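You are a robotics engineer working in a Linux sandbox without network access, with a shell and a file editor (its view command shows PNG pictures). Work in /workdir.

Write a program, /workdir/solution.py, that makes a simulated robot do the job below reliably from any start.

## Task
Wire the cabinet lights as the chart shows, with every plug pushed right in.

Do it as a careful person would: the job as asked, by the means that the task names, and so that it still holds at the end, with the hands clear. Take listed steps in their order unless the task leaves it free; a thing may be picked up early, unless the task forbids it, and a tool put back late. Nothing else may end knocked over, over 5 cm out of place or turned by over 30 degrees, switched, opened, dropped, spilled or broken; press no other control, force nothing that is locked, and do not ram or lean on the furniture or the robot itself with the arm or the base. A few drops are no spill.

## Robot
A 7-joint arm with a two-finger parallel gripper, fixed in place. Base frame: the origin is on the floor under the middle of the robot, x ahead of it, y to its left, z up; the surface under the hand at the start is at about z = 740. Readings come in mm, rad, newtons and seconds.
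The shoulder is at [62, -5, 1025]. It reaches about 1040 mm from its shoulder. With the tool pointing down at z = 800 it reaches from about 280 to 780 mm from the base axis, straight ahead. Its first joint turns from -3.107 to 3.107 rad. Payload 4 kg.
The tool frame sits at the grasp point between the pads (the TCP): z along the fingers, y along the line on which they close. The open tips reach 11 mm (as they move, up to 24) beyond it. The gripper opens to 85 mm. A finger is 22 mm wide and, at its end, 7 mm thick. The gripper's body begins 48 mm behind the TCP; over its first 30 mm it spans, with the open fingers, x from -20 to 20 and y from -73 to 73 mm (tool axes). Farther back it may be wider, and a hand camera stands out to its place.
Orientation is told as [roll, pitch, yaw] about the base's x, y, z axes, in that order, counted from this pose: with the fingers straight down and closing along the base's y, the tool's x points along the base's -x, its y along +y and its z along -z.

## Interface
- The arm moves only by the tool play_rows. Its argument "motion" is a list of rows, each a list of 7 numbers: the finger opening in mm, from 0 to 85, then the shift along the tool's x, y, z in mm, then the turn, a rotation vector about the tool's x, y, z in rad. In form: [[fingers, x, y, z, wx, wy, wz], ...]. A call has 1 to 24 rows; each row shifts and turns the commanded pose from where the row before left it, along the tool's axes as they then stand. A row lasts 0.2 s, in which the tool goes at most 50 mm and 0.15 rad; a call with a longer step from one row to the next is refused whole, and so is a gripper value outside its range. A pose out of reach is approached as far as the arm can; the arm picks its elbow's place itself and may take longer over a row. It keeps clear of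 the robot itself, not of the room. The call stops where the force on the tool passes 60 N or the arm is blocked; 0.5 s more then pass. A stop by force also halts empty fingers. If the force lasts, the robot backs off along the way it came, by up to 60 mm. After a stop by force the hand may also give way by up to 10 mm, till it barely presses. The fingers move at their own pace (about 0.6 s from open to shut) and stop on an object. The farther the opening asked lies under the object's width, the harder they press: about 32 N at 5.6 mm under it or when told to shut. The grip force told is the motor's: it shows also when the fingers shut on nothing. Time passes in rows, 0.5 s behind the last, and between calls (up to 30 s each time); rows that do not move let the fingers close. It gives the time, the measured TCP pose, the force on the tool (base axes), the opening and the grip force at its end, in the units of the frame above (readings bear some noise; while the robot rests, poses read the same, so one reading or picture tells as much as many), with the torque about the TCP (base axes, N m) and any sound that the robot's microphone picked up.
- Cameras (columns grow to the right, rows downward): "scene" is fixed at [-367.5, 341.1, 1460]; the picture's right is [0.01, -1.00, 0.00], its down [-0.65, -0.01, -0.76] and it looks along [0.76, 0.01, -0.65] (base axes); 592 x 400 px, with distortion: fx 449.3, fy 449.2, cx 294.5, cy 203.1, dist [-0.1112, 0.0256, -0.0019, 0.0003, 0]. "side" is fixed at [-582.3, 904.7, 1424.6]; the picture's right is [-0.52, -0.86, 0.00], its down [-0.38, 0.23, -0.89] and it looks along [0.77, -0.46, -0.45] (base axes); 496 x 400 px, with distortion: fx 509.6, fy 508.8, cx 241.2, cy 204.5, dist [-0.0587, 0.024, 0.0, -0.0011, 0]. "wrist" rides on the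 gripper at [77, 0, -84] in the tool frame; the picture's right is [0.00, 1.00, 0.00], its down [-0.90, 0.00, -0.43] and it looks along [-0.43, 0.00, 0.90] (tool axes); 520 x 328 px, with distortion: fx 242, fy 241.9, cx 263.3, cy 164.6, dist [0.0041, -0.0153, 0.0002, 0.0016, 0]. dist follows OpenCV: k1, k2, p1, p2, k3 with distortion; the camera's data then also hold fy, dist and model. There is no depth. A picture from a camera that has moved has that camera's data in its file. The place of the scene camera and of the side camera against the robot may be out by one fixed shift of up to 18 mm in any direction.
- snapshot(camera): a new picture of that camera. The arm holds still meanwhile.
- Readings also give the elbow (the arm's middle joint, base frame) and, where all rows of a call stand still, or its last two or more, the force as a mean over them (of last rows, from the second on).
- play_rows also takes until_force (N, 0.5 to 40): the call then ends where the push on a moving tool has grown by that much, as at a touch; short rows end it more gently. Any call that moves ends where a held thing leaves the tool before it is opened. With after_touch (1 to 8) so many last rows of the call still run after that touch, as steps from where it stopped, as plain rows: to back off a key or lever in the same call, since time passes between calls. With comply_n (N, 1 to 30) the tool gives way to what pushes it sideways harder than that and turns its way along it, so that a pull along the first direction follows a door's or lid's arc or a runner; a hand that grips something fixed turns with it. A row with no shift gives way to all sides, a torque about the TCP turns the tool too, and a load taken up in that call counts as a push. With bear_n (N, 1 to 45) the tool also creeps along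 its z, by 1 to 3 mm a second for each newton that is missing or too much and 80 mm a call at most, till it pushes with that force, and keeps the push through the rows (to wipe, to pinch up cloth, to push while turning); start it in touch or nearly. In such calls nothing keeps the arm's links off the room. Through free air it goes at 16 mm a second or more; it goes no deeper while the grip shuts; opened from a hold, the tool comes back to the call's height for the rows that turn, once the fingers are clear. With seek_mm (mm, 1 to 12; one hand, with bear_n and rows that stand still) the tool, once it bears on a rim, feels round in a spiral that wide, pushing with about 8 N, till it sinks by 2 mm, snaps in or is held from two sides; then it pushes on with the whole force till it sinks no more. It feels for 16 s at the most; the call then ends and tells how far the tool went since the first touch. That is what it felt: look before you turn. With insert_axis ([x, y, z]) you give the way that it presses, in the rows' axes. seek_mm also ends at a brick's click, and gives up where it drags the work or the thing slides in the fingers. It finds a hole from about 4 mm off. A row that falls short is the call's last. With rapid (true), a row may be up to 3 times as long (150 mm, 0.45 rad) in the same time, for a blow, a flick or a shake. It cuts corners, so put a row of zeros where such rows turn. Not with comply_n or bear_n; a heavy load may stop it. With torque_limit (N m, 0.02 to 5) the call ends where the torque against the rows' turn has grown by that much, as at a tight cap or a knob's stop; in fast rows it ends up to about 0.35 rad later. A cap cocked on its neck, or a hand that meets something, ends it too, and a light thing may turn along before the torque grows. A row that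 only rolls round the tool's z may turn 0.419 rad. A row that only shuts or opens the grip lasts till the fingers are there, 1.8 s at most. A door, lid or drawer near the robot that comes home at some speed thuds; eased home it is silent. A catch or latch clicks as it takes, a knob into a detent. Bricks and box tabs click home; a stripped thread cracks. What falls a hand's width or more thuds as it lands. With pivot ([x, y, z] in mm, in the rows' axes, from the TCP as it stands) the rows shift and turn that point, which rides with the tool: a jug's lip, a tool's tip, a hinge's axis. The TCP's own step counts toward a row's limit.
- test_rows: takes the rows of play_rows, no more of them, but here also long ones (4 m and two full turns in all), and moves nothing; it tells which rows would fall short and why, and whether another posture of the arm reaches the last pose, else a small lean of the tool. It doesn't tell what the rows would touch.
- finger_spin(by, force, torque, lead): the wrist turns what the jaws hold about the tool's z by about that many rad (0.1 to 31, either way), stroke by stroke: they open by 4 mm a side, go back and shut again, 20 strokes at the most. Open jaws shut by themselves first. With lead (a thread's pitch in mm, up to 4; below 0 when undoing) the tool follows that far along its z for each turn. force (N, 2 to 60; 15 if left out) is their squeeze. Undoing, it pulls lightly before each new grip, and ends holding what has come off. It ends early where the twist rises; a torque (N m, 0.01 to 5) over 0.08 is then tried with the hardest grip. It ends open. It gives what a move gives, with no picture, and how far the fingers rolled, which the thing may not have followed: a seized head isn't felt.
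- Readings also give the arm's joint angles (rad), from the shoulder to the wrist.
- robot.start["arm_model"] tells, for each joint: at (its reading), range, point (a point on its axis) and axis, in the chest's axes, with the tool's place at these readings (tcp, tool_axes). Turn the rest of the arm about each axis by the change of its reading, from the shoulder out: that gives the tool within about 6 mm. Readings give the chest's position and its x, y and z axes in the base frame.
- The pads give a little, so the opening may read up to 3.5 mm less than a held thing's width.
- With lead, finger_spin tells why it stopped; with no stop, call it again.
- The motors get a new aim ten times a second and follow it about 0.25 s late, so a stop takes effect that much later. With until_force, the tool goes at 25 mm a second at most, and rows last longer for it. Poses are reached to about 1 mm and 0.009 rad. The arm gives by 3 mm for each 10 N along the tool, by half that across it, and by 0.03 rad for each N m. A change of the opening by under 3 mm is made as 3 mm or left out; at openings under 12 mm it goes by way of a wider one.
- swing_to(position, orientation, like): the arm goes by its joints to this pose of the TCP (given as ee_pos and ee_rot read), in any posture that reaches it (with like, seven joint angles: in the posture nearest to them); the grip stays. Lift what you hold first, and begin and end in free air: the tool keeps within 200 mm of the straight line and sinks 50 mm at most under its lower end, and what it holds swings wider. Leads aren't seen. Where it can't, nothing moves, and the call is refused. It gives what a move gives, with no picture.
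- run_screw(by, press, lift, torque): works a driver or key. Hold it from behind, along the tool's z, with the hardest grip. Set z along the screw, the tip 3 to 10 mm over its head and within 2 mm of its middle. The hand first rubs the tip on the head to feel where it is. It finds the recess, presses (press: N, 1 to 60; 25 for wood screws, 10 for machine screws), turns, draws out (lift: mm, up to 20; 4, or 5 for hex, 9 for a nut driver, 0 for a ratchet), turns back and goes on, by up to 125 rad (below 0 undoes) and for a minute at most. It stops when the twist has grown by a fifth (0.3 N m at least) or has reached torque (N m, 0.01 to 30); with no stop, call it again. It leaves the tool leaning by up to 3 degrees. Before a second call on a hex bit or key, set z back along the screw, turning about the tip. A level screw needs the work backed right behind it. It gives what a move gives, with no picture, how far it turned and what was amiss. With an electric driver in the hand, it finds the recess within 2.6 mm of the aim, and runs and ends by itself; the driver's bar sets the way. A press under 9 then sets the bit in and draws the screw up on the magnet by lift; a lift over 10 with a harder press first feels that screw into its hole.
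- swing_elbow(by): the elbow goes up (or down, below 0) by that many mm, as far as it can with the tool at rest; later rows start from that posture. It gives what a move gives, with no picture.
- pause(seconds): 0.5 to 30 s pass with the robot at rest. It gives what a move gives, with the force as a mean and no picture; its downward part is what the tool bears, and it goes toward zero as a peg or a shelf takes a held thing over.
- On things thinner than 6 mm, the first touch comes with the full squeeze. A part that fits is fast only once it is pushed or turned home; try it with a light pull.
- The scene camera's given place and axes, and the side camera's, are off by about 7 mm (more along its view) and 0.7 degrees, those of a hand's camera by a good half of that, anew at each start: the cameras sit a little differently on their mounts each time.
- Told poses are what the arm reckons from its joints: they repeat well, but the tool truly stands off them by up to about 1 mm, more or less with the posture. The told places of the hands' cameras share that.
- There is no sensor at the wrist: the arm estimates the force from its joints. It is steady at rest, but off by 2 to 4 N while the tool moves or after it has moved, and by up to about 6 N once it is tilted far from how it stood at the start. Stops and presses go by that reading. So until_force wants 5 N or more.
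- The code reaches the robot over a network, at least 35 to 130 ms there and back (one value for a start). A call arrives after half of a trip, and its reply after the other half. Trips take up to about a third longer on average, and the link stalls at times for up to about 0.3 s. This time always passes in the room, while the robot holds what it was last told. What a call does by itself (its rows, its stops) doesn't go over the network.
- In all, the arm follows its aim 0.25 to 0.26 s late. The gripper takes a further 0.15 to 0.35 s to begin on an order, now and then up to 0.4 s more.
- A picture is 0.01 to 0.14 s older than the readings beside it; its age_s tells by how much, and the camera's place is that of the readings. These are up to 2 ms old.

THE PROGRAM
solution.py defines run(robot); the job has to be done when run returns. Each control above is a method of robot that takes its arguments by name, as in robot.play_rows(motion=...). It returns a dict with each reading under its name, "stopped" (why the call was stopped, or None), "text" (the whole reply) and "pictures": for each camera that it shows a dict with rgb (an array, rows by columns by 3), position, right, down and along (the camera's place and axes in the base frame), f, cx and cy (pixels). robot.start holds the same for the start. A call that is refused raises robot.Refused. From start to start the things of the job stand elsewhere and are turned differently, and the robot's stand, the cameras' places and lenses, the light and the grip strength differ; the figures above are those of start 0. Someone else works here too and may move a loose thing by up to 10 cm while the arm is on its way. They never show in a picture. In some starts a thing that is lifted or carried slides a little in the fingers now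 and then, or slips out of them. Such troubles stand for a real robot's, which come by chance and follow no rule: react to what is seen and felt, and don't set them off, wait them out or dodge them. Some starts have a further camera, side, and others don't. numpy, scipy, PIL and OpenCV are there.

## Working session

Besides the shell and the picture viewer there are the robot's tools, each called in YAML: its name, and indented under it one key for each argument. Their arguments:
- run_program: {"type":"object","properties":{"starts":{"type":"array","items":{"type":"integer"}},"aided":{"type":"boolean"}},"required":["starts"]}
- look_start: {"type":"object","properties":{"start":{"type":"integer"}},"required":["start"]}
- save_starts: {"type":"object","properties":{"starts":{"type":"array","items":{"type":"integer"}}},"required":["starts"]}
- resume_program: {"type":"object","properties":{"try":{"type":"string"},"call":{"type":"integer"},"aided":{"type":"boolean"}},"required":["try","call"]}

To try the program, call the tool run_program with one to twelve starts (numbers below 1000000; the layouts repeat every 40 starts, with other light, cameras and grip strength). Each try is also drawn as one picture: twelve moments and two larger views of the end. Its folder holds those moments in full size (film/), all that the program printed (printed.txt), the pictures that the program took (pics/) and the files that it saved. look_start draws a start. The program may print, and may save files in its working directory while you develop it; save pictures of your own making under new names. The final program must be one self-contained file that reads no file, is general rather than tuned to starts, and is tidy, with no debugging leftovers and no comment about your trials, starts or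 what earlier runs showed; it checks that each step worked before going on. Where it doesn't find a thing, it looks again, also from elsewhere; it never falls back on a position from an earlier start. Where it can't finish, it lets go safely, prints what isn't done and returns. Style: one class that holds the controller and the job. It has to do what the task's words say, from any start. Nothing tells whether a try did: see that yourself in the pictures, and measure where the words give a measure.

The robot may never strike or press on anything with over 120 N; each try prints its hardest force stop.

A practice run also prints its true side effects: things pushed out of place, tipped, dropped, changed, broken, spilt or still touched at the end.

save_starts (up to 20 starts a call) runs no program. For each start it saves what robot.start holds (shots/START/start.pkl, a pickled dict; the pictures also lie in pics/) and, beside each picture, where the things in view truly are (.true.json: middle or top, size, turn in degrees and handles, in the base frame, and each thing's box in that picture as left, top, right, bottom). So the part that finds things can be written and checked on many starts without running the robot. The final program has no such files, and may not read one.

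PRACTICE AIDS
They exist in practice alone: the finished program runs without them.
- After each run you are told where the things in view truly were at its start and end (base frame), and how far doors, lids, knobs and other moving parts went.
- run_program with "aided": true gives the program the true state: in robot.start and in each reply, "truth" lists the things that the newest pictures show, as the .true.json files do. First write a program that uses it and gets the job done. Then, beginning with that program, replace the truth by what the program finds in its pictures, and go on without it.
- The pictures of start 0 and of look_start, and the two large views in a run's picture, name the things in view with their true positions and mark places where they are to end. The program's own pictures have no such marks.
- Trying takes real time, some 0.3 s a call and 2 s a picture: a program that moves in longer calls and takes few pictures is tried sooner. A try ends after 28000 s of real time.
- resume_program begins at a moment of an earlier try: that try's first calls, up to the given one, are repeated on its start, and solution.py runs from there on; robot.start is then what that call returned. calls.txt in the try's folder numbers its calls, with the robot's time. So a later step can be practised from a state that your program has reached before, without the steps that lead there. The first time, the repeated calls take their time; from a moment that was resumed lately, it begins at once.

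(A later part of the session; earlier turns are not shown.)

run_program:
  starts: [1104,1145,1186,1227,1268,1309,1350,1391,1432,1473,1514,1555]

```text
start 1104: the program ran to its end; ended at 474 s after 228 calls; force stops 0; side effects: none; picture: runs/034_start1104/film.png
truly, at the start (base frame, mm): black light lead middle [270.0, 205.0, 742.0]; black light plug middle [386.0, 213.0, 747.0], turned -97.0 degrees; black light plug middle [381.0, 169.0, 747.0], turned -97.0 degrees; grey light lead middle [328.0, -298.0, 743.0]; grey light plug middle [441.0, -272.0, 747.0], turned -88.0 degrees; grey light plug middle [443.0, -316.0, 747.0], turned -88.0 degrees; white light lead middle [467.0, 369.0, 743.0]; white light plug middle [580.0, 344.0, 747.0], turned -113.0 degrees; white light plug middle [563.0, 304.0, 747.0], turned -113.0 degrees; white light lead middle [543.0, -284.0, 743.0]; white light plug middle [654.0, -319.0, 747.0], turned -118.0 degrees; white light plug middle [633.0, -358.0, 747.0], turned -118.0 degrees; white light lead middle [274.0, -429.0, 742.0]; white light plug middle [390.0, -420.0, 747.0], turned -96.0 degrees; white light plug middle [385.0, -464.0, 747.0], turned -96.0 degrees; wiring chart middle [743.0, -17.0, 873.0], turned -75.0 degrees
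truly, at the end (base frame, mm): black light lead middle [300.0, 212.0, 774.0]; black light plug middle [411.0, 184.0, 789.0], turned 90.0 degrees; black light plug middle [411.0, 235.0, 789.0], turned -90.0 degrees; grey light lead middle [301.0, 135.0, 764.0]; grey light plug middle [411.0, 148.0, 789.0], turned -90.0 degrees; grey light plug middle [411.0, 106.0, 789.0], turned -90.0 degrees; white light lead middle [304.0, -37.0, 764.0]; white light plug middle [411.0, 34.0, 789.0], turned -90.0 degrees; white light plug middle [411.0, -112.0, 789.0], turned -90.0 degrees; white light lead middle [303.0, 13.0, 764.0]; white light plug middle [411.0, 70.0, 789.0], turned -90.0 degrees; white light plug middle [411.0, -51.0, 789.0], turned -90.0 degrees; white light lead middle [306.0, -85.0, 765.0]; white light plug middle [411.0, -2.0, 789.0], turned -90.0 degrees; white light plug middle [411.0, -173.0, 789.0], turned -90.0 degrees; wiring chart middle [743.0, -17.0, 873.0], turned -75.0 degrees

start 1145: the program ran to its end; ended at 634 s after 289 calls; force stops 0; side effects: none; picture: runs/034_start1145/film.png
truly, at the start (base frame, mm): black light lead middle [220.0, 704.0, 743.0]; black light plug middle [328.0, 750.0, 747.0], turned -74.0 degrees; black light plug middle [335.0, 707.0, 747.0], turned -79.0 degrees; grey light lead middle [698.0, 183.0, 743.0]; grey light plug middle [729.0, 295.0, 747.0], turned -26.0 degrees; grey light plug middle [768.0, 276.0, 747.0], turned -26.0 degrees; white light lead middle [157.0, 730.0, 743.0]; white light plug middle [228.0, 825.0, 747.0], turned -47.0 degrees; white light plug middle [247.0, 796.0, 747.0], turned -44.0 degrees; white light lead middle [703.0, 85.0, 743.0]; white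 light plug middle [746.0, 194.0, 747.0], turned -32.0 degrees; white light plug middle [783.0, 170.0, 747.0], turned -32.0 degrees; white light lead middle [803.0, 155.0, 743.0]; white light plug middle [873.0, 250.0, 747.0], turned -72.0 degrees; white light plug middle [886.0, 208.0, 747.0], turned -72.0 degrees
truly, at the end (base frame, mm): black light lead middle [193.0, 453.0, 773.0]; black light plug middle [266.0, 527.0, 789.0], turned 135.0 degrees; black light plug middle [302.0, 491.0, 789.0], turned -139.0 degrees; grey light lead middle [260.0, 378.0, 762.0]; grey light plug middle [327.0, 466.0, 789.0], turned -45.0 degrees; grey light plug middle [357.0, 436.0, 789.0], turned -45.0 degrees; white light lead middle [419.0, 225.0, 771.0]; white light plug middle [554.0, 239.0, 789.0], turned 135.0 degrees; white light plug middle [433.0, 360.0, 789.0], turned 135.0 degrees; white light lead middle [347.0, 294.0, 761.0]; white light plug middle [382.0, 411.0, 789.0], turned -45.0 degrees; white light plug middle [468.0, 325.0, 789.0], turned -45.0 degrees; white light lead middle [401.0, 248.0, 764.0]; white light plug middle [408.0, 385.0, 789.0], turned -45.0 degrees; white light plug middle [511.0, 282.0, 789.0], turned -45.0 degrees; wiring chart middle [619.0, 585.0, 873.0], turned -37.0 degrees

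start 1186: the program ran to its end; ended at 574 s after 268 calls; force stops 0; side effects: none; picture: runs/034_start1186/film.png
truly, at the start (base frame, mm): black light lead middle [108.0, 607.0, 743.0]; black light plug middle [201.0, 677.0, 747.0], turned -64.0 degrees; black light plug middle [220.0, 638.0, 747.0], turned -64.0 degrees; grey light lead middle [586.0, 210.0, 743.0]; grey light plug middle [636.0, 315.0, 747.0], turned -36.0 degrees; grey light plug middle [672.0, 289.0, 747.0], turned -36.0 degrees; white light lead middle [90.0, 750.0, 743.0]; white light plug middle [183.0, 819.0, 747.0], turned -65.0 degrees; white light plug middle [202.0, 779.0, 747.0], turned -65.0 degrees; white light lead middle [514.0, 144.0, 743.0]; white light plug middle [564.0, 249.0, 747.0], turned -36.0 degrees; white light plug middle [599.0, 223.0, 747.0], turned -36.0 degrees; white light lead middle [651.0, 201.0, 743.0]; white light plug middle [735.0, 285.0, 747.0], turned -74.0 degrees; white light plug middle [748.0, 243.0, 747.0], turned -74.0 degrees
truly, at the end (base frame, mm): black light lead middle [167.0, 471.0, 763.0]; black light plug middle [230.0, 563.0, 789.0], turned -45.0 degrees; black light plug middle [266.0, 527.0, 789.0], turned -45.0 degrees; grey light lead middle [228.0, 414.0, 769.0]; grey light plug middle [322.0, 471.0, 789.0], turned 173.0 degrees; grey light plug middle [292.0, 501.0, 789.0], turned -45.0 degrees; white light lead middle [392.0, 256.0, 768.0]; white light plug middle [519.0, 274.0, 789.0], turned 135.0 degrees; white light plug middle [398.0, 395.0, 789.0], turned 158.0 degrees; white light lead middle [356.0, 289.0, 773.0]; white light plug middle [476.0, 317.0, 789.0], turned 147.0 degrees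; white light plug middle [373.0, 420.0, 789.0], turned 160.0 degrees; white light lead middle [328.0, 316.0, 763.0]; white light plug middle [347.0, 446.0, 789.0], turned -45.0 degrees; white light plug middle [433.0, 360.0, 789.0], turned -45.0 degrees; wiring chart middle [527.0, 705.0, 873.0], turned -29.0 degrees

start 1227: the program ran to its end; ended at 564 s after 260 calls; force stops 0; side effects: none; picture: runs/034_start1227/film.png
truly, at the start (base frame, mm): black light lead middle [248.0, 714.0, 743.0]; black light plug middle [309.0, 720.0, 747.0], turned -20.0 degrees; black light plug middle [347.0, 700.0, 747.0], turned -21.0 degrees; grey light lead middle [413.0, 199.0, 742.0]; grey light plug middle [474.0, 298.0, 747.0], turned -42.0 degrees; grey light plug middle [506.0, 269.0, 747.0], turned -42.0 degrees; white light lead middle [155.0, 762.0, 743.0]; white light plug middle [209.0, 866.0, 747.0], turned -38.0 degrees; white light plug middle [244.0, 838.0, 747.0], turned -38.0 degrees; white light lead middle [565.0, 243.0, 743.0]; white light plug middle [668.0, 300.0, 747.0], turned -74.0 degrees; white light plug middle [680.0, 257.0, 747.0], turned -74.0 degrees; white light lead middle [683.0, 95.0, 743.0]; white light plug middle [737.0, 198.0, 747.0], turned -38.0 degrees; white light plug middle [771.0, 171.0, 747.0], turned -38.0 degrees
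truly, at the end (base frame, mm): black light lead middle [198.0, 508.0, 759.0]; black light plug middle [231.0, 562.0, 789.0], turned 133.0 degrees; black light plug middle [195.0, 598.0, 789.0], turned -45.0 degrees; grey light lead middle [188.0, 451.0, 764.0]; grey light plug middle [257.0, 536.0, 789.0], turned -45.0 degrees; grey light plug middle [286.0, 507.0, 789.0], turned -45.0 degrees; white light lead middle [357.0, 291.0, 769.0]; white light plug middle [483.0, 309.0, 789.0], turned 135.0 degrees; white light plug middle [362.0, 430.0, 789.0], turned 48.0 degrees; white light lead middle [291.0, 354.0, 771.0]; white light plug middle [397.0, 396.0, 789.0], turned 135.0 degrees; white light plug middle [312.0, 481.0, 789.0], turned -45.0 degrees; white light lead middle [306.0, 337.0, 769.0]; white light plug middle [337.0, 456.0, 789.0], turned -45.0 degrees; white light plug middle [440.0, 352.0, 789.0], turned -91.0 degrees; wiring chart middle [691.0, 615.0, 873.0], turned -65.0 degrees

start 1268: the program ran to its end; ended at 550 s after 250 calls; force stops 0; side effects: none; picture: runs/034_start1268/film.png
truly, at the start (base frame, mm): black light lead middle [186.0, 517.0, 743.0]; black light plug middle [240.0, 621.0, 747.0], turned -39.0 degrees; black light plug middle [274.0, 593.0, 747.0], turned -39.0 degrees; grey light lead middle [670.0, 174.0, 743.0]; grey light plug middle [748.0, 260.0, 747.0], turned -53.0 degrees; grey light plug middle [775.0, 225.0, 747.0], turned -53.0 degrees; white light lead middle [178.0, 676.0, 743.0]; white light plug middle [262.0, 756.0, 747.0], turned -57.0 degrees; white light plug middle [286.0, 719.0, 747.0], turned -57.0 degrees; white light lead middle [682.0, 19.0, 743.0];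 white light plug middle [732.0, 123.0, 747.0], turned -37.0 degrees; white light plug middle [768.0, 97.0, 747.0], turned -37.0 degrees; white light lead middle [790.0, 80.0, 743.0]; white light plug middle [866.0, 172.0, 747.0], turned -68.0 degrees; white light plug middle [883.0, 132.0, 747.0], turned -68.0 degrees
truly, at the end (base frame, mm): black light lead middle [273.0, 434.0, 775.0]; black light plug middle [372.0, 491.0, 789.0], turned 135.0 degrees; black light plug middle [336.0, 527.0, 789.0], turned -45.0 degrees; grey light lead middle [332.0, 375.0, 775.0]; grey light plug middle [428.0, 436.0, 789.0], turned 135.0 degrees; grey light plug middle [398.0, 466.0, 789.0], turned -45.0 degrees; white light lead middle [460.0, 255.0, 768.0]; white light plug middle [582.0, 282.0, 789.0], turned 135.0 degrees; white light plug middle [479.0, 385.0, 789.0], turned -45.0 degrees; white light lead middle [417.0, 294.0, 763.0]; white light plug middle [453.0, 410.0, 789.0], turned -45.0 degrees; white light plug middle [539.0, 325.0, 789.0], turned -45.0 degrees; white light lead middle [498.0, 220.0, 765.0]; white light plug middle [504.0, 359.0, 789.0], turned -45.0 degrees; white light plug middle [625.0, 238.0, 790.0], turned -45.0 degrees; wiring chart middle [729.0, 649.0, 873.0], turned -32.0 degrees

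start 1309: the program ran to its end; ended at 509 s after 242 calls; force stops 0; side effects: none; picture: runs/034_start1309/film.png
truly, at the start (base frame, mm): black light lead middle [3.0, 545.0, 744.0]; black light plug middle [102.0, 610.0, 747.0], turned -64.0 degrees; black light plug middle [115.0, 569.0, 747.0], turned -73.0 degrees; grey light lead middle [445.0, 161.0, 743.0]; grey light plug middle [523.0, 247.0, 747.0], turned -53.0 degrees; grey light plug middle [550.0, 212.0, 747.0], turned -53.0 degrees; white light lead middle [-4.0, 612.0, 743.0]; white light plug middle [50.0, 715.0, 747.0], turned -38.0 degrees; white light plug middle [83.0, 688.0, 747.0], turned -42.0 degrees; white light lead middle [613.0, 254.0, 743.0]; white light plug middle [687.0, 343.0, 747.0], turned -82.0 degrees; white light plug middle [693.0, 299.0, 747.0], turned -82.0 degrees; white light lead middle [681.0, 93.0, 743.0]; white light plug middle [749.0, 187.0, 747.0], turned -47.0 degrees; white light plug middle [779.0, 155.0, 747.0], turned -47.0 degrees
truly, at the end (base frame, mm): black light lead middle [98.0, 468.0, 774.0]; black light plug middle [196.0, 527.0, 789.0], turned 135.0 degrees; black light plug middle [160.0, 563.0, 789.0], turned -45.0 degrees; grey light lead middle [155.0, 411.0, 774.0]; grey light plug middle [251.0, 471.0, 789.0], turned 135.0 degrees; grey light plug middle [221.0, 501.0, 789.0], turned -45.0 degrees; white light lead middle [292.0, 287.0, 768.0]; white light plug middle [405.0, 317.0, 789.0], turned 135.0 degrees; white light plug middle [302.0, 420.0, 789.0], turned -45.0 degrees; white light lead middle [303.0, 338.0, 763.0]; white light plug middle [362.0, 360.0, 789.0], turned -45.0 degrees; white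 light plug middle [276.0, 446.0, 789.0], turned -45.0 degrees; white light lead middle [310.0, 266.0, 765.0]; white light plug middle [327.0, 395.0, 789.0], turned -45.0 degrees; white light plug middle [448.0, 274.0, 789.0], turned -45.0 degrees; wiring chart middle [518.0, 745.0, 873.0], turned -64.0 degrees

start 1350: the program ran to its end; ended at 521 s after 246 calls; force stops 0; side effects: none; picture: runs/034_start1350/film.png
truly, at the start (base frame, mm): black light lead middle [262.0, 674.0, 743.0]; black light plug middle [306.0, 781.0, 747.0], turned -33.0 degrees; black light plug middle [343.0, 757.0, 747.0], turned -33.0 degrees; grey light lead middle [590.0, 231.0, 743.0]; grey light plug middle [650.0, 331.0, 747.0], turned -43.0 degrees; grey light plug middle [683.0, 301.0, 747.0], turned -43.0 degrees; white light lead middle [126.0, 611.0, 743.0]; white light plug middle [124.0, 727.0, 747.0], turned -10.0 degrees; white light plug middle [168.0, 720.0, 747.0], turned -10.0 degrees; white light lead middle [584.0, 184.0, 744.0]; white light plug middle [694.0, 225.0, 747.0], turned -74.0 degrees; white light plug middle [700.0, 184.0, 747.0], turned -81.0 degrees; white light lead middle [792.0, 71.0, 743.0]; white light plug middle [812.0, 185.0, 747.0], turned -21.0 degrees; white light plug middle [853.0, 170.0, 747.0], turned -21.0 degrees
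truly, at the end (base frame, mm): black light lead middle [204.0, 503.0, 774.0]; black light plug middle [302.0, 562.0, 789.0], turned 135.0 degrees; black light plug middle [266.0, 598.0, 789.0], turned -45.0 degrees; grey light lead middle [261.0, 447.0, 775.0]; grey light plug middle [357.0, 507.0, 789.0], turned 135.0 degrees; grey light plug middle [327.0, 536.0, 789.0], turned -45.0 degrees; white light lead middle [352.0, 359.0, 770.0]; white light plug middle [468.0, 396.0, 789.0], turned 135.0 degrees; white light plug middle [382.0, 481.0, 789.0], turned -45.0 degrees; white light lead middle [385.0, 328.0, 764.0]; white light plug middle [408.0, 456.0, 789.0], turned -45.0 degrees; white light plug middle [511.0, 353.0, 789.0], turned -45.0 degrees; white light lead middle [418.0, 299.0, 765.0]; white light plug middle [433.0, 430.0, 789.0], turned -45.0 degrees; white light plug middle [554.0, 309.0, 789.0], turned -45.0 degrees; wiring chart middle [669.0, 634.0, 873.0], turned -24.0 degrees

start 1391: the program ran to its end; ended at 474 s after 228 calls; force stops 0; side effects: none; picture: runs/034_start1391/film.png
truly, at the start (base frame, mm): black light lead middle [261.0, 533.0, 743.0]; black light plug middle [321.0, 633.0, 747.0], turned -42.0 degrees; black light plug middle [354.0, 603.0, 747.0], turned -42.0 degrees; grey light lead middle [515.0, 37.0, 743.0]; grey light plug middle [614.0, 97.0, 747.0], turned -70.0 degrees; grey light plug middle [629.0, 56.0, 747.0], turned -70.0 degrees; white light lead middle [22.0, 459.0, 743.0]; white light plug middle [67.0, 567.0, 747.0], turned -33.0 degrees; white light plug middle [104.0, 542.0, 747.0], turned -33.0 degrees; white light lead middle [707.0, 99.0, 743.0]; white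 light plug middle [765.0, 201.0, 747.0], turned -46.0 degrees; white light plug middle [796.0, 169.0, 747.0], turned -46.0 degrees; white light lead middle [661.0, -154.0, 743.0]; white light plug middle [704.0, -46.0, 747.0], turned -33.0 degrees; white light plug middle [741.0, -70.0, 747.0], turned -33.0 degrees
truly, at the end (base frame, mm): black light lead middle [168.0, 327.0, 774.0]; black light plug middle [266.0, 385.0, 789.0], turned 135.0 degrees; black light plug middle [230.0, 421.0, 789.0], turned -45.0 degrees; grey light lead middle [224.0, 273.0, 763.0]; grey light plug middle [292.0, 360.0, 789.0], turned -45.0 degrees; grey light plug middle [322.0, 330.0, 789.0], turned -45.0 degrees; white light lead middle [391.0, 119.0, 771.0]; white light plug middle [519.0, 133.0, 789.0], turned 122.0 degrees; white light plug middle [398.0, 254.0, 789.0], turned -45.0 degrees; white light lead middle [315.0, 183.0, 763.0]; white light plug middle [347.0, 305.0, 789.0], turned -45.0 degrees; white light plug middle [433.0, 219.0, 789.0], turned -45.0 degrees; white light lead middle [356.0, 152.0, 773.0]; white light plug middle [476.0, 176.0, 789.0], turned 159.0 degrees; white light plug middle [373.0, 279.0, 789.0], turned -45.0 degrees; wiring chart middle [651.0, 466.0, 873.0], turned -58.0 degrees

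start 1432: the program ran to its end; ended at 615 s after 285 calls; force stops 0; side effects: none; picture: runs/034_start1432/film.png
truly, at the start (base frame, mm): black light lead middle [177.0, 375.0, 743.0]; black light plug middle [189.0, 491.0, 747.0], turned -17.0 degrees; black light plug middle [231.0, 478.0, 747.0], turned -17.0 degrees; grey light lead middle [526.0, 84.0, 743.0]; grey light plug middle [520.0, 200.0, 747.0], turned -8.0 degrees; grey light plug middle [564.0, 194.0, 747.0], turned -8.0 degrees; white light lead middle [172.0, 643.0, 743.0]; white light plug middle [229.0, 745.0, 747.0], turned -40.0 degrees; white light plug middle [263.0, 716.0, 747.0], turned -40.0 degrees; white light lead middle [682.0, 162.0, 743.0]; white light plug middle [741.0, 263.0, 747.0], turned -41.0 degrees; white light plug middle [774.0, 233.0, 747.0], turned -41.0 degrees; white light lead middle [827.0, 78.0, 743.0]; white light plug middle [826.0, 195.0, 747.0], turned -11.0 degrees; white light plug middle [869.0, 187.0, 747.0], turned -11.0 degrees
truly, at the end (base frame, mm): black light lead middle [133.0, 435.0, 762.0]; black light plug middle [195.0, 527.0, 789.0], turned -45.0 degrees; black light plug middle [231.0, 491.0, 789.0], turned -45.0 degrees; grey light lead middle [190.0, 378.0, 766.0]; grey light plug middle [257.0, 466.0, 789.0], turned -45.0 degrees; grey light plug middle [286.0, 436.0, 789.0], turned -45.0 degrees; white light lead middle [328.0, 251.0, 766.0]; white light plug middle [440.0, 282.0, 789.0], turned 135.0 degrees; white light plug middle [337.0, 385.0, 789.0], turned -45.0 degrees; white light lead middle [276.0, 293.0, 764.0]; white light plug middle [312.0, 411.0, 789.0], turned -45.0 degrees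; white light plug middle [397.0, 325.0, 789.0], turned -45.0 degrees; white light lead middle [345.0, 231.0, 765.0]; white light plug middle [362.0, 360.0, 789.0], turned -45.0 degrees; white light plug middle [483.0, 239.0, 790.0], turned -45.0 degrees; wiring chart middle [506.0, 694.0, 873.0], turned -47.0 degrees
grey lead: the plug lies badly in the fingers

start 1473: the program ran to its end; ended at 529 s after 246 calls; force stops 0; side effects: none; picture: runs/034_start1473/film.png
truly, at the start (base frame, mm): black light lead middle [353.0, 514.0, 743.0]; black light plug middle [410.0, 570.0, 747.0], turned -6.0 degrees; black light plug middle [454.0, 565.0, 747.0], turned -6.0 degrees; grey light lead middle [616.0, -36.0, 743.0]; grey light plug middle [656.0, 74.0, 747.0], turned -31.0 degrees; grey light plug middle [693.0, 51.0, 747.0], turned -31.0 degrees; white light lead middle [127.0, 526.0, 743.0]; white light plug middle [156.0, 638.0, 747.0], turned -25.0 degrees; white light plug middle [196.0, 620.0, 747.0], turned -25.0 degrees; white light lead middle [721.0, 133.0, 743.0]; white light plug middle [758.0, 236.0, 747.0], turned -71.0 degrees; white light plug middle [772.0, 194.0, 747.0], turned -71.0 degrees; white light lead middle [816.0, -37.0, 743.0]; white light plug middle [853.0, 74.0, 747.0], turned -29.0 degrees; white light plug middle [891.0, 52.0, 747.0], turned -30.0 degrees
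truly, at the end (base frame, mm): black light lead middle [266.0, 330.0, 761.0]; black light plug middle [337.0, 385.0, 790.0], turned 135.0 degrees; black light plug middle [301.0, 421.0, 789.0], turned -45.0 degrees; grey light lead middle [295.0, 272.0, 765.0]; grey light plug middle [363.0, 360.0, 789.0], turned -45.0 degrees; grey light plug middle [392.0, 330.0, 789.0], turned -45.0 degrees; white light lead middle [384.0, 187.0, 761.0]; white light plug middle [418.0, 305.0, 789.0], turned -45.0 degrees; white light plug middle [503.0, 219.0, 789.0], turned -45.0 degrees; white light lead middle [442.0, 141.0, 763.0]; white light plug middle [443.0, 279.0, 789.0], turned -45.0 degrees; white light plug middle [546.0, 176.0, 789.0], turned -45.0 degrees; white light lead middle [453.0, 122.0, 764.0]; white light plug middle [469.0, 254.0, 789.0], turned -45.0 degrees; white light plug middle [589.0, 133.0, 789.0], turned -45.0 degrees; wiring chart middle [780.0, 436.0, 873.0], turned -51.0 degrees

start 1514: the program ran to its end; ended at 487 s after 224 calls; force stops 0; side effects: none; picture: runs/034_start1514/film.png
truly, at the start (base frame, mm): black light lead middle [214.0, 634.0, 745.0]; black light plug middle [315.0, 690.0, 747.0], turned -75.0 degrees; black light plug middle [327.0, 648.0, 747.0], turned -75.0 degrees; grey light lead middle [642.0, 160.0, 743.0]; grey light plug middle [678.0, 271.0, 747.0], turned -29.0 degrees; grey light plug middle [716.0, 250.0, 747.0], turned -29.0 degrees; white light lead middle [161.0, 536.0, 743.0]; white light plug middle [197.0, 647.0, 747.0], turned -29.0 degrees; white light plug middle [236.0, 625.0, 747.0], turned -29.0 degrees; white light lead middle [713.0, 17.0, 743.0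]; white light plug middle [747.0, 128.0, 747.0], turned -28.0 degrees; white light plug middle [786.0, 107.0, 747.0], turned -28.0 degrees; white light lead middle [678.0, -90.0, 743.0]; white light plug middle [774.0, -27.0, 747.0], turned -63.0 degrees; white light plug middle [792.0, -63.0, 747.0], turned -68.0 degrees; wiring chart middle [676.0, 592.0, 873.0], turned -59.0 degrees
truly, at the end (base frame, mm): black light lead middle [203.0, 375.0, 764.0]; black light plug middle [302.0, 420.0, 789.0], turned -45.0 degrees; black light plug middle [266.0, 457.0, 789.0], turned -45.0 degrees; grey light lead middle [262.0, 308.0, 770.0]; grey light plug middle [357.0, 365.0, 789.0], turned -84.0 degrees; grey light plug middle [327.0, 395.0, 789.0], turned -45.0 degrees; white light lead middle [398.0, 180.0, 768.0]; white light plug middle [511.0, 211.0, 789.0], turned 135.0 degrees; white light plug middle [408.0, 314.0, 789.0], turned -45.0 degrees; white light lead middle [347.0, 222.0, 764.0]; white light plug middle [382.0, 340.0, 789.0], turned -45.0 degrees; white light plug middle [468.0, 254.0, 789.0], turned -45.0 degrees; white light lead middle [415.0, 160.0, 766.0]; white light plug middle [433.0, 289.0, 789.0], turned -45.0 degrees; white light plug middle [554.0, 168.0, 789.0], turned -45.0 degrees; wiring chart middle [676.0, 592.0, 873.0], turned -59.0 degrees

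start 1555: the program ran to its end; ended at 578 s after 275 calls; force stops 0; side effects: none; picture: runs/034_start1555/film.png
truly, at the start (base frame, mm): black light lead middle [243.0, 656.0, 743.0]; black light plug middle [356.0, 693.0, 747.0], turned -81.0 degrees; black light plug middle [357.0, 649.0, 747.0], turned -78.0 degrees; grey light lead middle [597.0, 114.0, 743.0]; grey light plug middle [661.0, 212.0, 747.0], turned -44.0 degrees; grey light plug middle [692.0, 181.0, 747.0], turned -44.0 degrees; white light lead middle [187.0, 671.0, 744.0]; white light plug middle [244.0, 773.0, 747.0], turned -39.0 degrees; white light plug middle [276.0, 745.0, 747.0], turned -42.0 degrees; white light lead middle [839.0, 158.0, 743.0]; white light plug middle [907.0, 253.0, 747.0], turned -46.0 degrees; white light plug middle [937.0, 221.0, 747.0], turned -46.0 degrees; white light lead middle [899.0, 86.0, 743.0]; white light plug middle [963.0, 184.0, 747.0], turned -44.0 degrees; white light plug middle [995.0, 153.0, 747.0], turned -44.0 degrees
truly, at the end (base frame, mm): black light lead middle [274.0, 433.0, 774.0]; black light plug middle [373.0, 491.0, 789.0], turned 135.0 degrees; black light plug middle [337.0, 527.0, 789.0], turned -45.0 degrees; grey light lead middle [330.0, 378.0, 773.0]; grey light plug middle [428.0, 436.0, 789.0], turned 135.0 degrees; grey light plug middle [398.0, 466.0, 789.0], turned -45.0 degrees; white light lead middle [432.0, 285.0, 767.0]; white light plug middle [539.0, 325.0, 789.0], turned 135.0 degrees; white light plug middle [453.0, 411.0, 789.0], turned -45.0 degrees; white light lead middle [449.0, 265.0, 764.0]; white light plug middle [479.0, 385.0, 789.0], turned -45.0 degrees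; white light plug middle [582.0, 282.0, 789.0], turned -45.0 degrees; white light lead middle [527.0, 228.0, 773.0]; white light plug middle [625.0, 239.0, 789.0], turned -155.0 degrees; white light plug middle [504.0, 360.0, 789.0], turned 122.0 degrees; wiring chart middle [618.0, 675.0, 873.0], turned -53.0 degrees
```

```bash
cd /workdir && cmp solution.py tmp/final_v12.py && echo same && wc solution.py && cat chk.py && ls
```

```text
same
 1171  7326 61659 solution.py
# chk.py: lines "start x y x y ..." (black, grey, whites; pairs) -> depth spread and chart match
import sys, numpy as np
S=[(0,51),(87,129),(165,286),(201,347),(237,408)]
for l in sys.stdin:
    v=l.split(); P=np.array(v[1:],float).reshape(5,2,2)
    h=0 if np.ptp(P[...,0])<10 else np.pi/4
    d=P@[np.cos(h),np.sin(h)]; s=np.sort(P@[np.sin(h),-np.cos(h)],1); s-=s[0,0]; s[2:]=s[2:][np.argsort(s[2:,0])]
    print(v[0],'chart error %.1f'%abs(s-S).max(),'depth vs median %.1f..%.1f'%((d-np.median(d)).min(),(d-np.median(d)).max()))
base.py
boardtest.py
c_dark.py
c_pale.py
chk.py
core.py
dev.py
e_cmp.py
e_col.py
e_col2.py
e_col3.py
e_faint.py
e_plugs.py
fin.py
geo.py
h_chk.py
h_chk2.py
h_data.py
h_feat.py
h_fit.py
h_view.py
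lg.sh
mk.sh
pics
pv.py
runs
shots
solution.py
st.py
st2.py
st3.py
start0
t_drag.py
t_hand.py
t_hang.py
t_ins.py
t_ins2.py
t_ins3.py
t_job.py
t_res.py
t_slip.py
t_slip2.py
t_survey.py
t_swing.py
t_x.py
tmp
tools.py
tri.py
```

```bash
cd /workdir && sed -n 1,330p solution.py
```

```text
"""Wires the cabinet lights as the chart shows.

Units are mm, rad and N. The board frame has s along the socket faces (from the
driver's socket toward the lights), d in the direction of plugging in, and z up.
"""
from itertools import product

import cv2
import numpy as np
from scipy.ndimage import gaussian_filter1d
from scipy.optimize import least_squares
from scipy.spatial.transform import Rotation
from scipy.special import expit

CHART = [("black", "driver OUT", "sensor IN"), ("grey", "sensor OUT", "splitter IN"),
         ("white", "splitter 1", "light 1"), ("white", "splitter 2", "light 2"),
         ("white", "splitter 3", "light 3")]
SOCKETS = {"driver OUT": 0, "sensor IN": 51, "sensor OUT": 87, "splitter IN": 129,
           "splitter 1": 165, "splitter 2": 201, "splitter 3": 237,
           "light 1": 286, "light 2": 347, "light 3": 408}
TABLE = 740.0
PLUG_Z, SOCKET_Z, UNIT_TOP = TABLE + 7, TABLE + 49.5, TABLE + 64
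# The board, the driver, the sensor and splitter, the lights: s, d and height over the bench.
BOARD_BOXES = [(-29, 441, -1, 121, 17, 37), (-24, 24, -1, 111, 36, 65), (35, 252, -1, 56, 36, 65),
               (257, 437, -1, 84, 36, 65)]
# Places (s, d) from which the bench round the board is searched.
SEARCH_SPOTS = [(-90, 130), (560, 130), (200, -70), (520, -50), (-110, -50), (740, 90),
                (100, 180), (340, 180), (-260, 60)]
STRIP = -85.0  # d of the free strip in front of the board, where plugs are laid down
BENCH_EDGE = -185.0
# Along a plug, from its middle: the barrel's tip, the body's two ends, the end of the sleeve.
PLUG_TIP, PLUG_FRONT, PLUG_BACK, PLUG_TAIL = 24.0, 15.0, -13.0, -24.0
GRIP_BACK, LEAD_LENGTH = 4.0, 405.0
# The most that the opening reads on nothing, on a plug's faces, and on its edges.
EMPTY, PLUG_WIDTH, PLUG_DIAGONAL = 0.6, 15.6, 20.3
HOME_SEEN = 13.6  # how far before the socket the outline of a plug that is home has its middle
# Edges of a held plug that the wrist camera sees: along, up, and from where to where across.
HELD_EDGES = {"barrel": (23.3, 1.9, 0.0, 1.7), "front": (13.6, 6.1, 3.4, 5.4),
              "ridge": (-10.3, 6.0, 0.0, 5.0), "back": (-12.1, -5.1, 4.6, 6.2),
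              "sleeve": (-23.1, -1.5, 1.9, 2.8)}
PLUG_SCORE, FAINT_SCORE = 0.62, 0.45  # how well an outline must fit a new plug, and a known one
WHITE_PLUG = -0.3  # the least whiteness of a white plug, against the splitter's top
# The log brightness of each colour of cord, against the bench's.
CORD_LIGHT = {"black": (-9.0, -0.72), "grey": (-0.72, 0.1), "white": (0.1, 9.0)}

UP = np.array([0.0, 0.0, 1.0])
TOOL_DOWN = np.diag([-1.0, 1.0, -1.0])
CAMERA_IN_TOOL = np.array([77.0, 0.0, -84.0])
SHOULDER = np.array([60.0, 0.0, 1025.0])
WIDE, TIPS, TRAVEL_Z = 85.0, 24.0, TABLE + 120
HANG_Z = TABLE + 75  # the free end of a hanging lead passes over the board at this height
TOUCH, TUG = 10.0, 14.0  # the forces that end a descent and a lift
PUSHES = (28.0, 32.0, 40.0)  # the forces that end one push after another
TRIES, ROUNDS = 12, 3  # steps allowed for one lead, and rounds through the chart


class LightWiring:
    """The controller and the job."""

    class Mishap(Exception):
        """A step went wrong, and another try may do."""

    class Unfinished(Exception):
        """A part of the job can't be done."""

    def __init__(self, robot):
        self.robot = robot
        self.note(robot.start)
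        self.aim, self.lean = self.tcp, np.zeros(3)
        self.lean = self.measured_lean()
        self.opening = WIDE
        self.mount_error = np.zeros(6)
        self.origin, self.heading = np.zeros(3), 0.0
        self.white = np.ones(3)  # the colour of the splitter's top in the wrist camera
        self.spots = list(SEARCH_SPOTS)
        self.benches = []  # the latest maps of the bench, newest first
        self.loose = []  # the plugs last seen lying on the bench
        self.awkward = []  # places where a grip has failed
        self.plugged = set()
        self.sockets = CHART[0][1:]  # the two sockets of the lead that is being wired
        self.held = None  # the grip on what is in the fingers
        self.traces = []  # where the lead in hand was laid down or fell, newest last
        self.strangers = []  # the plugs that lay about before its free end was laid down

    # ---------------------------------------------------------------- geometry

    @staticmethod
    def way(heading):
        return np.array([np.cos(heading), np.sin(heading), 0.0])

    @staticmethod
    def wrapped(angle):
        return (angle + np.pi) % (2 * np.pi) - np.pi

    @staticmethod
    def apart(thing, other):
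        return np.linalg.norm(thing["at"] - other["at"])

    @staticmethod
    def outward(point):
        return np.arctan2(point[1], point[0] - SHOULDER[0])

    @staticmethod
    def attitude(lean):
        """Tool axes for a lean (heading, pitch, roll).

        The camera is behind, and the pitch points the fingers toward the heading.
        """
        return Rotation.from_euler("ZYX", [lean[0], -lean[1], lean[2]]).as_matrix() @ TOOL_DOWN

    def board_axes(self):
        return np.array([self.way(self.heading - np.pi / 2), self.way(self.heading), UP])

    def from_board(self, points):
        return self.origin + np.asarray(points, float) @ self.board_axes()

    def to_board(self, points):
        return (np.asarray(points, float) - self.origin) @ self.board_axes().T

    @staticmethod
    def tip_reach(opening):
        """How far the finger tips stand beyond the TCP."""
        return np.sqrt(57.0 ** 2 - (opening / 2 - 6) ** 2) - 33

    @staticmethod
    def in_reach(tcp, axes):
        return 255 < np.linalg.norm(tcp - 309.5 * axes[:, 2] - SHOULDER) < 714

    # ------------------------------------------------------------------ motion

    def note(self, reply):
        self.reply = reply
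        self.tcp = np.array(reply["ee_pos"], float)
        self.axes = Rotation.from_euler("xyz", reply["ee_rot"]).as_matrix() @ TOOL_DOWN
        self.force = np.array(reply.get("mean force", reply["ft_force"]), float)
        return reply

    def measured_lean(self):
        heading, pitch, roll = Rotation.from_matrix(self.axes @ TOOL_DOWN).as_euler("ZYX")
        return np.array([self.lean[0] + self.wrapped(heading - self.lean[0]), -pitch, roll])

    def wrist_turn(self, point, heading):
        """About where joint 7 stands with the flipped wrist at that point and heading."""
        return self.wrapped(heading - self.outward(point) - 0.6)

    def rows_to(self, goal, lean, step):
        """Rows along a straight line, turning the way on which joint 7 has room."""
        turn = lean - self.lean
        rough = (self.wrist_turn(goal, lean[0]) - self.wrist_turn(self.aim, self.lean[0])
                 + self.wrapped(self.outward(goal) - self.outward(self.aim)))
        turn[0] = rough + self.wrapped(turn[0] - rough)
        n = int(max(np.linalg.norm(goal - self.aim) / step, abs(turn).sum() / 0.14)) + 1
        poses = [(self.aim + t * (goal - self.aim), self.lean + t * turn)
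                 for t in np.linspace(0, 1, n + 1)]
        rows = []
        for (start, before), (end, after) in zip(poses, poses[1:]):
            axes = self.attitude(before)
            spin = Rotation.from_matrix(axes.T @ self.attitude(after)).as_rotvec()
            rows.append([float(x) for x in (self.opening, *(axes.T @ (end - start)), *spin)])
        return rows, poses[1:]

    def move(self, goal, lean=None, opening=None, step=40.0, **options):
        """Goes straight to a pose; tells whether the tool got there."""
        lean = self.lean if lean is None else np.array(lean, float)
        self.opening = self.opening if opening is None else opening
        rows, poses = self.rows_to(np.array(goal, float), lean, step)
        for first in range(0, len(rows), 24):
            reply = self.note(self.robot.play_rows(motion=rows[first:first + 24], **options))
            self.aim, self.lean = poses[first:first + 24][-1]
            off, turned = self.tcp - self.aim, self.measured_lean() - self.lean
            pressing = np.linalg.norm(self.force) > 8
            if reply["stopped"] or (not pressing and (np.linalg.norm(off) > 8
                                                      or abs(turned).max() > 0.06)):
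                self.aim, self.lean = self.tcp, self.measured_lean()
                return False
            if not pressing:
                self.aim, self.lean = self.aim + 0.4 * off, self.lean + 0.4 * turned
        return True

    def swing(self, goal, lean):
        """Goes by the joints to a posture with the wrist flipped, where joint 7 has room."""
        azimuth = np.arctan2(goal[1], goal[0])
        like = [azimuth - 0.3, 0.6, -0.45, 1.3, 0.35 - np.pi, -1.3, 0.0]
        angles = Rotation.from_matrix(self.attitude(lean) @ TOOL_DOWN).as_euler("xyz")
        try:
            self.note(self.robot.swing_to(position=[float(x) for x in goal],
                                          orientation=[float(x) for x in angles],
                                          like=[float(x) for x in like]))
        except self.robot.Refused:
            return False
        self.aim, self.lean = self.tcp, self.measured_lean()
        return not self.reply["stopped"] and np.linalg.norm(self.tcp - goal) < 5

    def rise(self, z=TRAVEL_Z):
        if self.aim[2] < z - 5:
            self.move([*self.aim[:2], z], step=25)

    def travel(self, goal, lean, opening):
        """Takes the empty hand to a pose, over the top of the board."""
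        self.rise()
        above = np.array([*goal[:2], max(goal[2], TRAVEL_Z)])
        for _ in range(2):
            if self.move(above, lean, opening) and self.reply["joint angles"][5] < 0.2:
                return goal[2] >= TRAVEL_Z or self.move(goal, lean, step=25)
            radius = np.hypot(*self.aim[:2])
            self.move([*self.aim[:2] * np.clip(radius, 420, 600) / radius, TABLE + 330])
            for rest in self.from_board([(s, -20, TABLE + 350) for s in (205, 400, 0)]):
                if self.swing(rest, (self.outward(rest), 0, 0)):
                    break
        return False

    # ----------------------------------------------------------------- cameras

    def look(self, camera="wrist"):
        picture = dict(self.robot.snapshot(camera=camera)["pictures"][camera])
        if camera != "wrist":
            return picture
        picture["hand"] = (self.tcp, self.axes, self.reply["opening"])
        return self.corrected(picture, self.mount_error)

    def view_pose(self, target, height, heading):
        """A pose from which the wrist camera sees the target, clear of the fingers."""
        swerve = self.wrapped(self.outward(target) - heading)
        for effort in np.arange(0, 1.01, 0.05):
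            lean = (heading + swerve * min(1, 2 * effort), 0.7 * effort, 0)
            camera = target - height * np.tan(0.3 + 0.8 * lean[1]) * self.way(lean[0])
            camera[2] = TABLE + height
            tcp = camera - self.attitude(lean) @ CAMERA_IN_TOOL
            if self.in_reach(tcp, self.attitude(lean)):
                return tcp, lean
        tcp = SHOULDER + 430 * self.way(self.outward(target))
        tcp[2] = TABLE + height - 84
        return tcp, (self.outward(target), 0, 0)

    @staticmethod
    def corrected(picture, error):
        """The picture with its camera shifted and turned in the camera's own axes."""
        axes = np.array([picture["right"], picture["down"], picture["along"]]).T
        right, down, along = (axes @ Rotation.from_rotvec(error[3:]).as_matrix()).T
        return dict(picture, position=picture["position"] + axes @ error[:3],
                    right=right, down=down, along=along)

    @staticmethod
    def project(picture, points):
        """Pixels of points in the base frame; far outside the picture if out of view."""
        offset = np.asarray(points, float) - picture["position"]
        depth = np.maximum(offset @ picture["along"], 1e-3)
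        x, y = offset @ picture["right"] / depth, offset @ picture["down"] / depth
        k1, k2, p1, p2, k3 = picture.get("dist", np.zeros(5))
        square = x * x + y * y
        r2 = np.minimum(square, 2.2)
        gain = 1 + k1 * r2 + k2 * r2 ** 2 + k3 * r2 ** 3
        u = picture["f"] * (x * gain + 2 * p1 * x * y + p2 * (r2 + 2 * x * x)) + picture["cx"]
        v = (picture.get("fy", picture["f"]) * (y * gain + p1 * (r2 + 2 * y * y) + 2 * p2 * x * y)
             + picture["cy"])
        return np.where((square < 6)[..., None], np.stack([u, v], -1), -999.0)

    def free_view(self, picture, margin=4.0):
        """1 where the fingers don't cover the picture."""
        free = np.ones(picture["rgb"].shape[:2], np.uint8)
        if "hand" in picture:
            tcp, axes, opening = picture["hand"]
            tip, y = self.tip_reach(opening), opening / 2
            pieces = [(11, y, y + 14, tip - 42, tip), (15, y - 3, y + 32, tip - 54, tip - 36),
                      (18, y - 14, 80, tip - 64, tip - 50)]
            for half, inner, outer, top, bottom in pieces:
                for side in (-1, 1):
                    corners = [(a, side * b, c) for a in (-half - margin, half + margin)
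                               for b in (inner - margin, outer + margin)
                               for c in (top, bottom + margin)]
                    pixels = self.project(picture, tcp + np.array(corners) @ axes.T)
                    cv2.fillConvexPoly(free, cv2.convexHull(pixels.astype(np.int32)), 0)
        return free

    def sample(self, picture, points, image=None):
        """The picture's colours (or another image's values) at a grid of points."""
        image = picture["rgb"] if image is None else image
        pixels = self.project(picture, points).astype(np.float32)
        return cv2.remap(image.astype(np.float32), pixels[..., 0], pixels[..., 1], cv2.INTER_LINEAR)

    @staticmethod
    def grid(first, second, third):
        """Points with columns along the first coordinate and rows along the other that varies."""
        a, b, c = np.meshgrid(first, second, third, indexing="ij")
        points = np.stack([a, b, c], -1)
        return np.swapaxes(points.reshape(len(first), -1, 3), 0, 1)

    # ------------------------------------------------------- finding the board

    @staticmethod
    def tones(rgb):
        """Log brightness and warmth of colours."""
        rgb = rgb + 8.0
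        return np.log(rgb.mean(-1)), (rgb[..., 0] - rgb[..., 2]) / rgb.sum(-1)

    @staticmethod
    def board_pattern(s, d):
        """Brightness and warmth of the board's top, as seen from above."""
        tone = np.full(s.shape + (2,), (-0.35, 0.2), np.float32)
        tone[(s > -28) & (s < 441) & (d > 0) & (d < 120)] = (-0.9, 0.3)
        tone[(abs(s) < 23) & (d > 0) & (d < 110)] = (-1.5, 0.0)
        tone[(abs(s - 69) < 33) & (d > 0) & (d < 55)] = (-0.55, -0.04)
        tone[(abs(s - 183) < 68) & (d > 0) & (d < 46)] = (0.0, 0.0)
        for light in (286, 347, 408):
            radius = np.hypot(s - light, d - 55)
            tone[(radius < 28) | ((abs(s - light) < 13) & (d > 0) & (d < 55))] = (-0.35, 0.0)
            tone[radius < 23] = (0.0, 0.04)
        return tone

    def match_board(self, picture, centre, span, headings, cell):
        """The best (score, origin, heading) of the board within span of a centre."""
        xs, ys = (np.arange(c - span - 260, c + span + 260, cell) for c in centre[:2])
        tones = self.tones(self.sample(picture, self.grid(xs, ys, [UNIT_TOP])))
        n = int(260 / cell)
        y, x = np.mgrid[-n:n + 1, -n:n + 1] * cell
        best = (-1.0, np.zeros(3), 0.0)
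        for heading in headings:
            s = x * np.sin(heading) - y * np.cos(heading) + 205
            d = x * np.cos(heading) + y * np.sin(heading) + 55
            mask = ((s > -35) & (s < 448) & (d > -8) & (d < 112)).astype(np.float32)
            pattern, score = self.board_pattern(s, d), 0
            for k, (tone, noise) in enumerate(zip(tones, (0.1, 0.02))):
                weight = (pattern[..., k] - pattern[..., k][mask > 0].mean()) * mask
                spread = (cv2.filter2D(tone * tone, -1, mask)
                          - cv2.filter2D(tone, -1, mask) ** 2 / mask.sum())
                score = score + (cv2.filter2D(tone, -1, weight / np.linalg.norm(weight))
                                 / np.sqrt(np.maximum(spread, 0) + mask.sum() * noise ** 2) / 2)
            row, column = np.unravel_index(score.argmax(), score.shape)
            if score.max() > best[0]:
                origin = (np.array([xs[column], ys[row], 0.0]) - 55 * self.way(heading)
```

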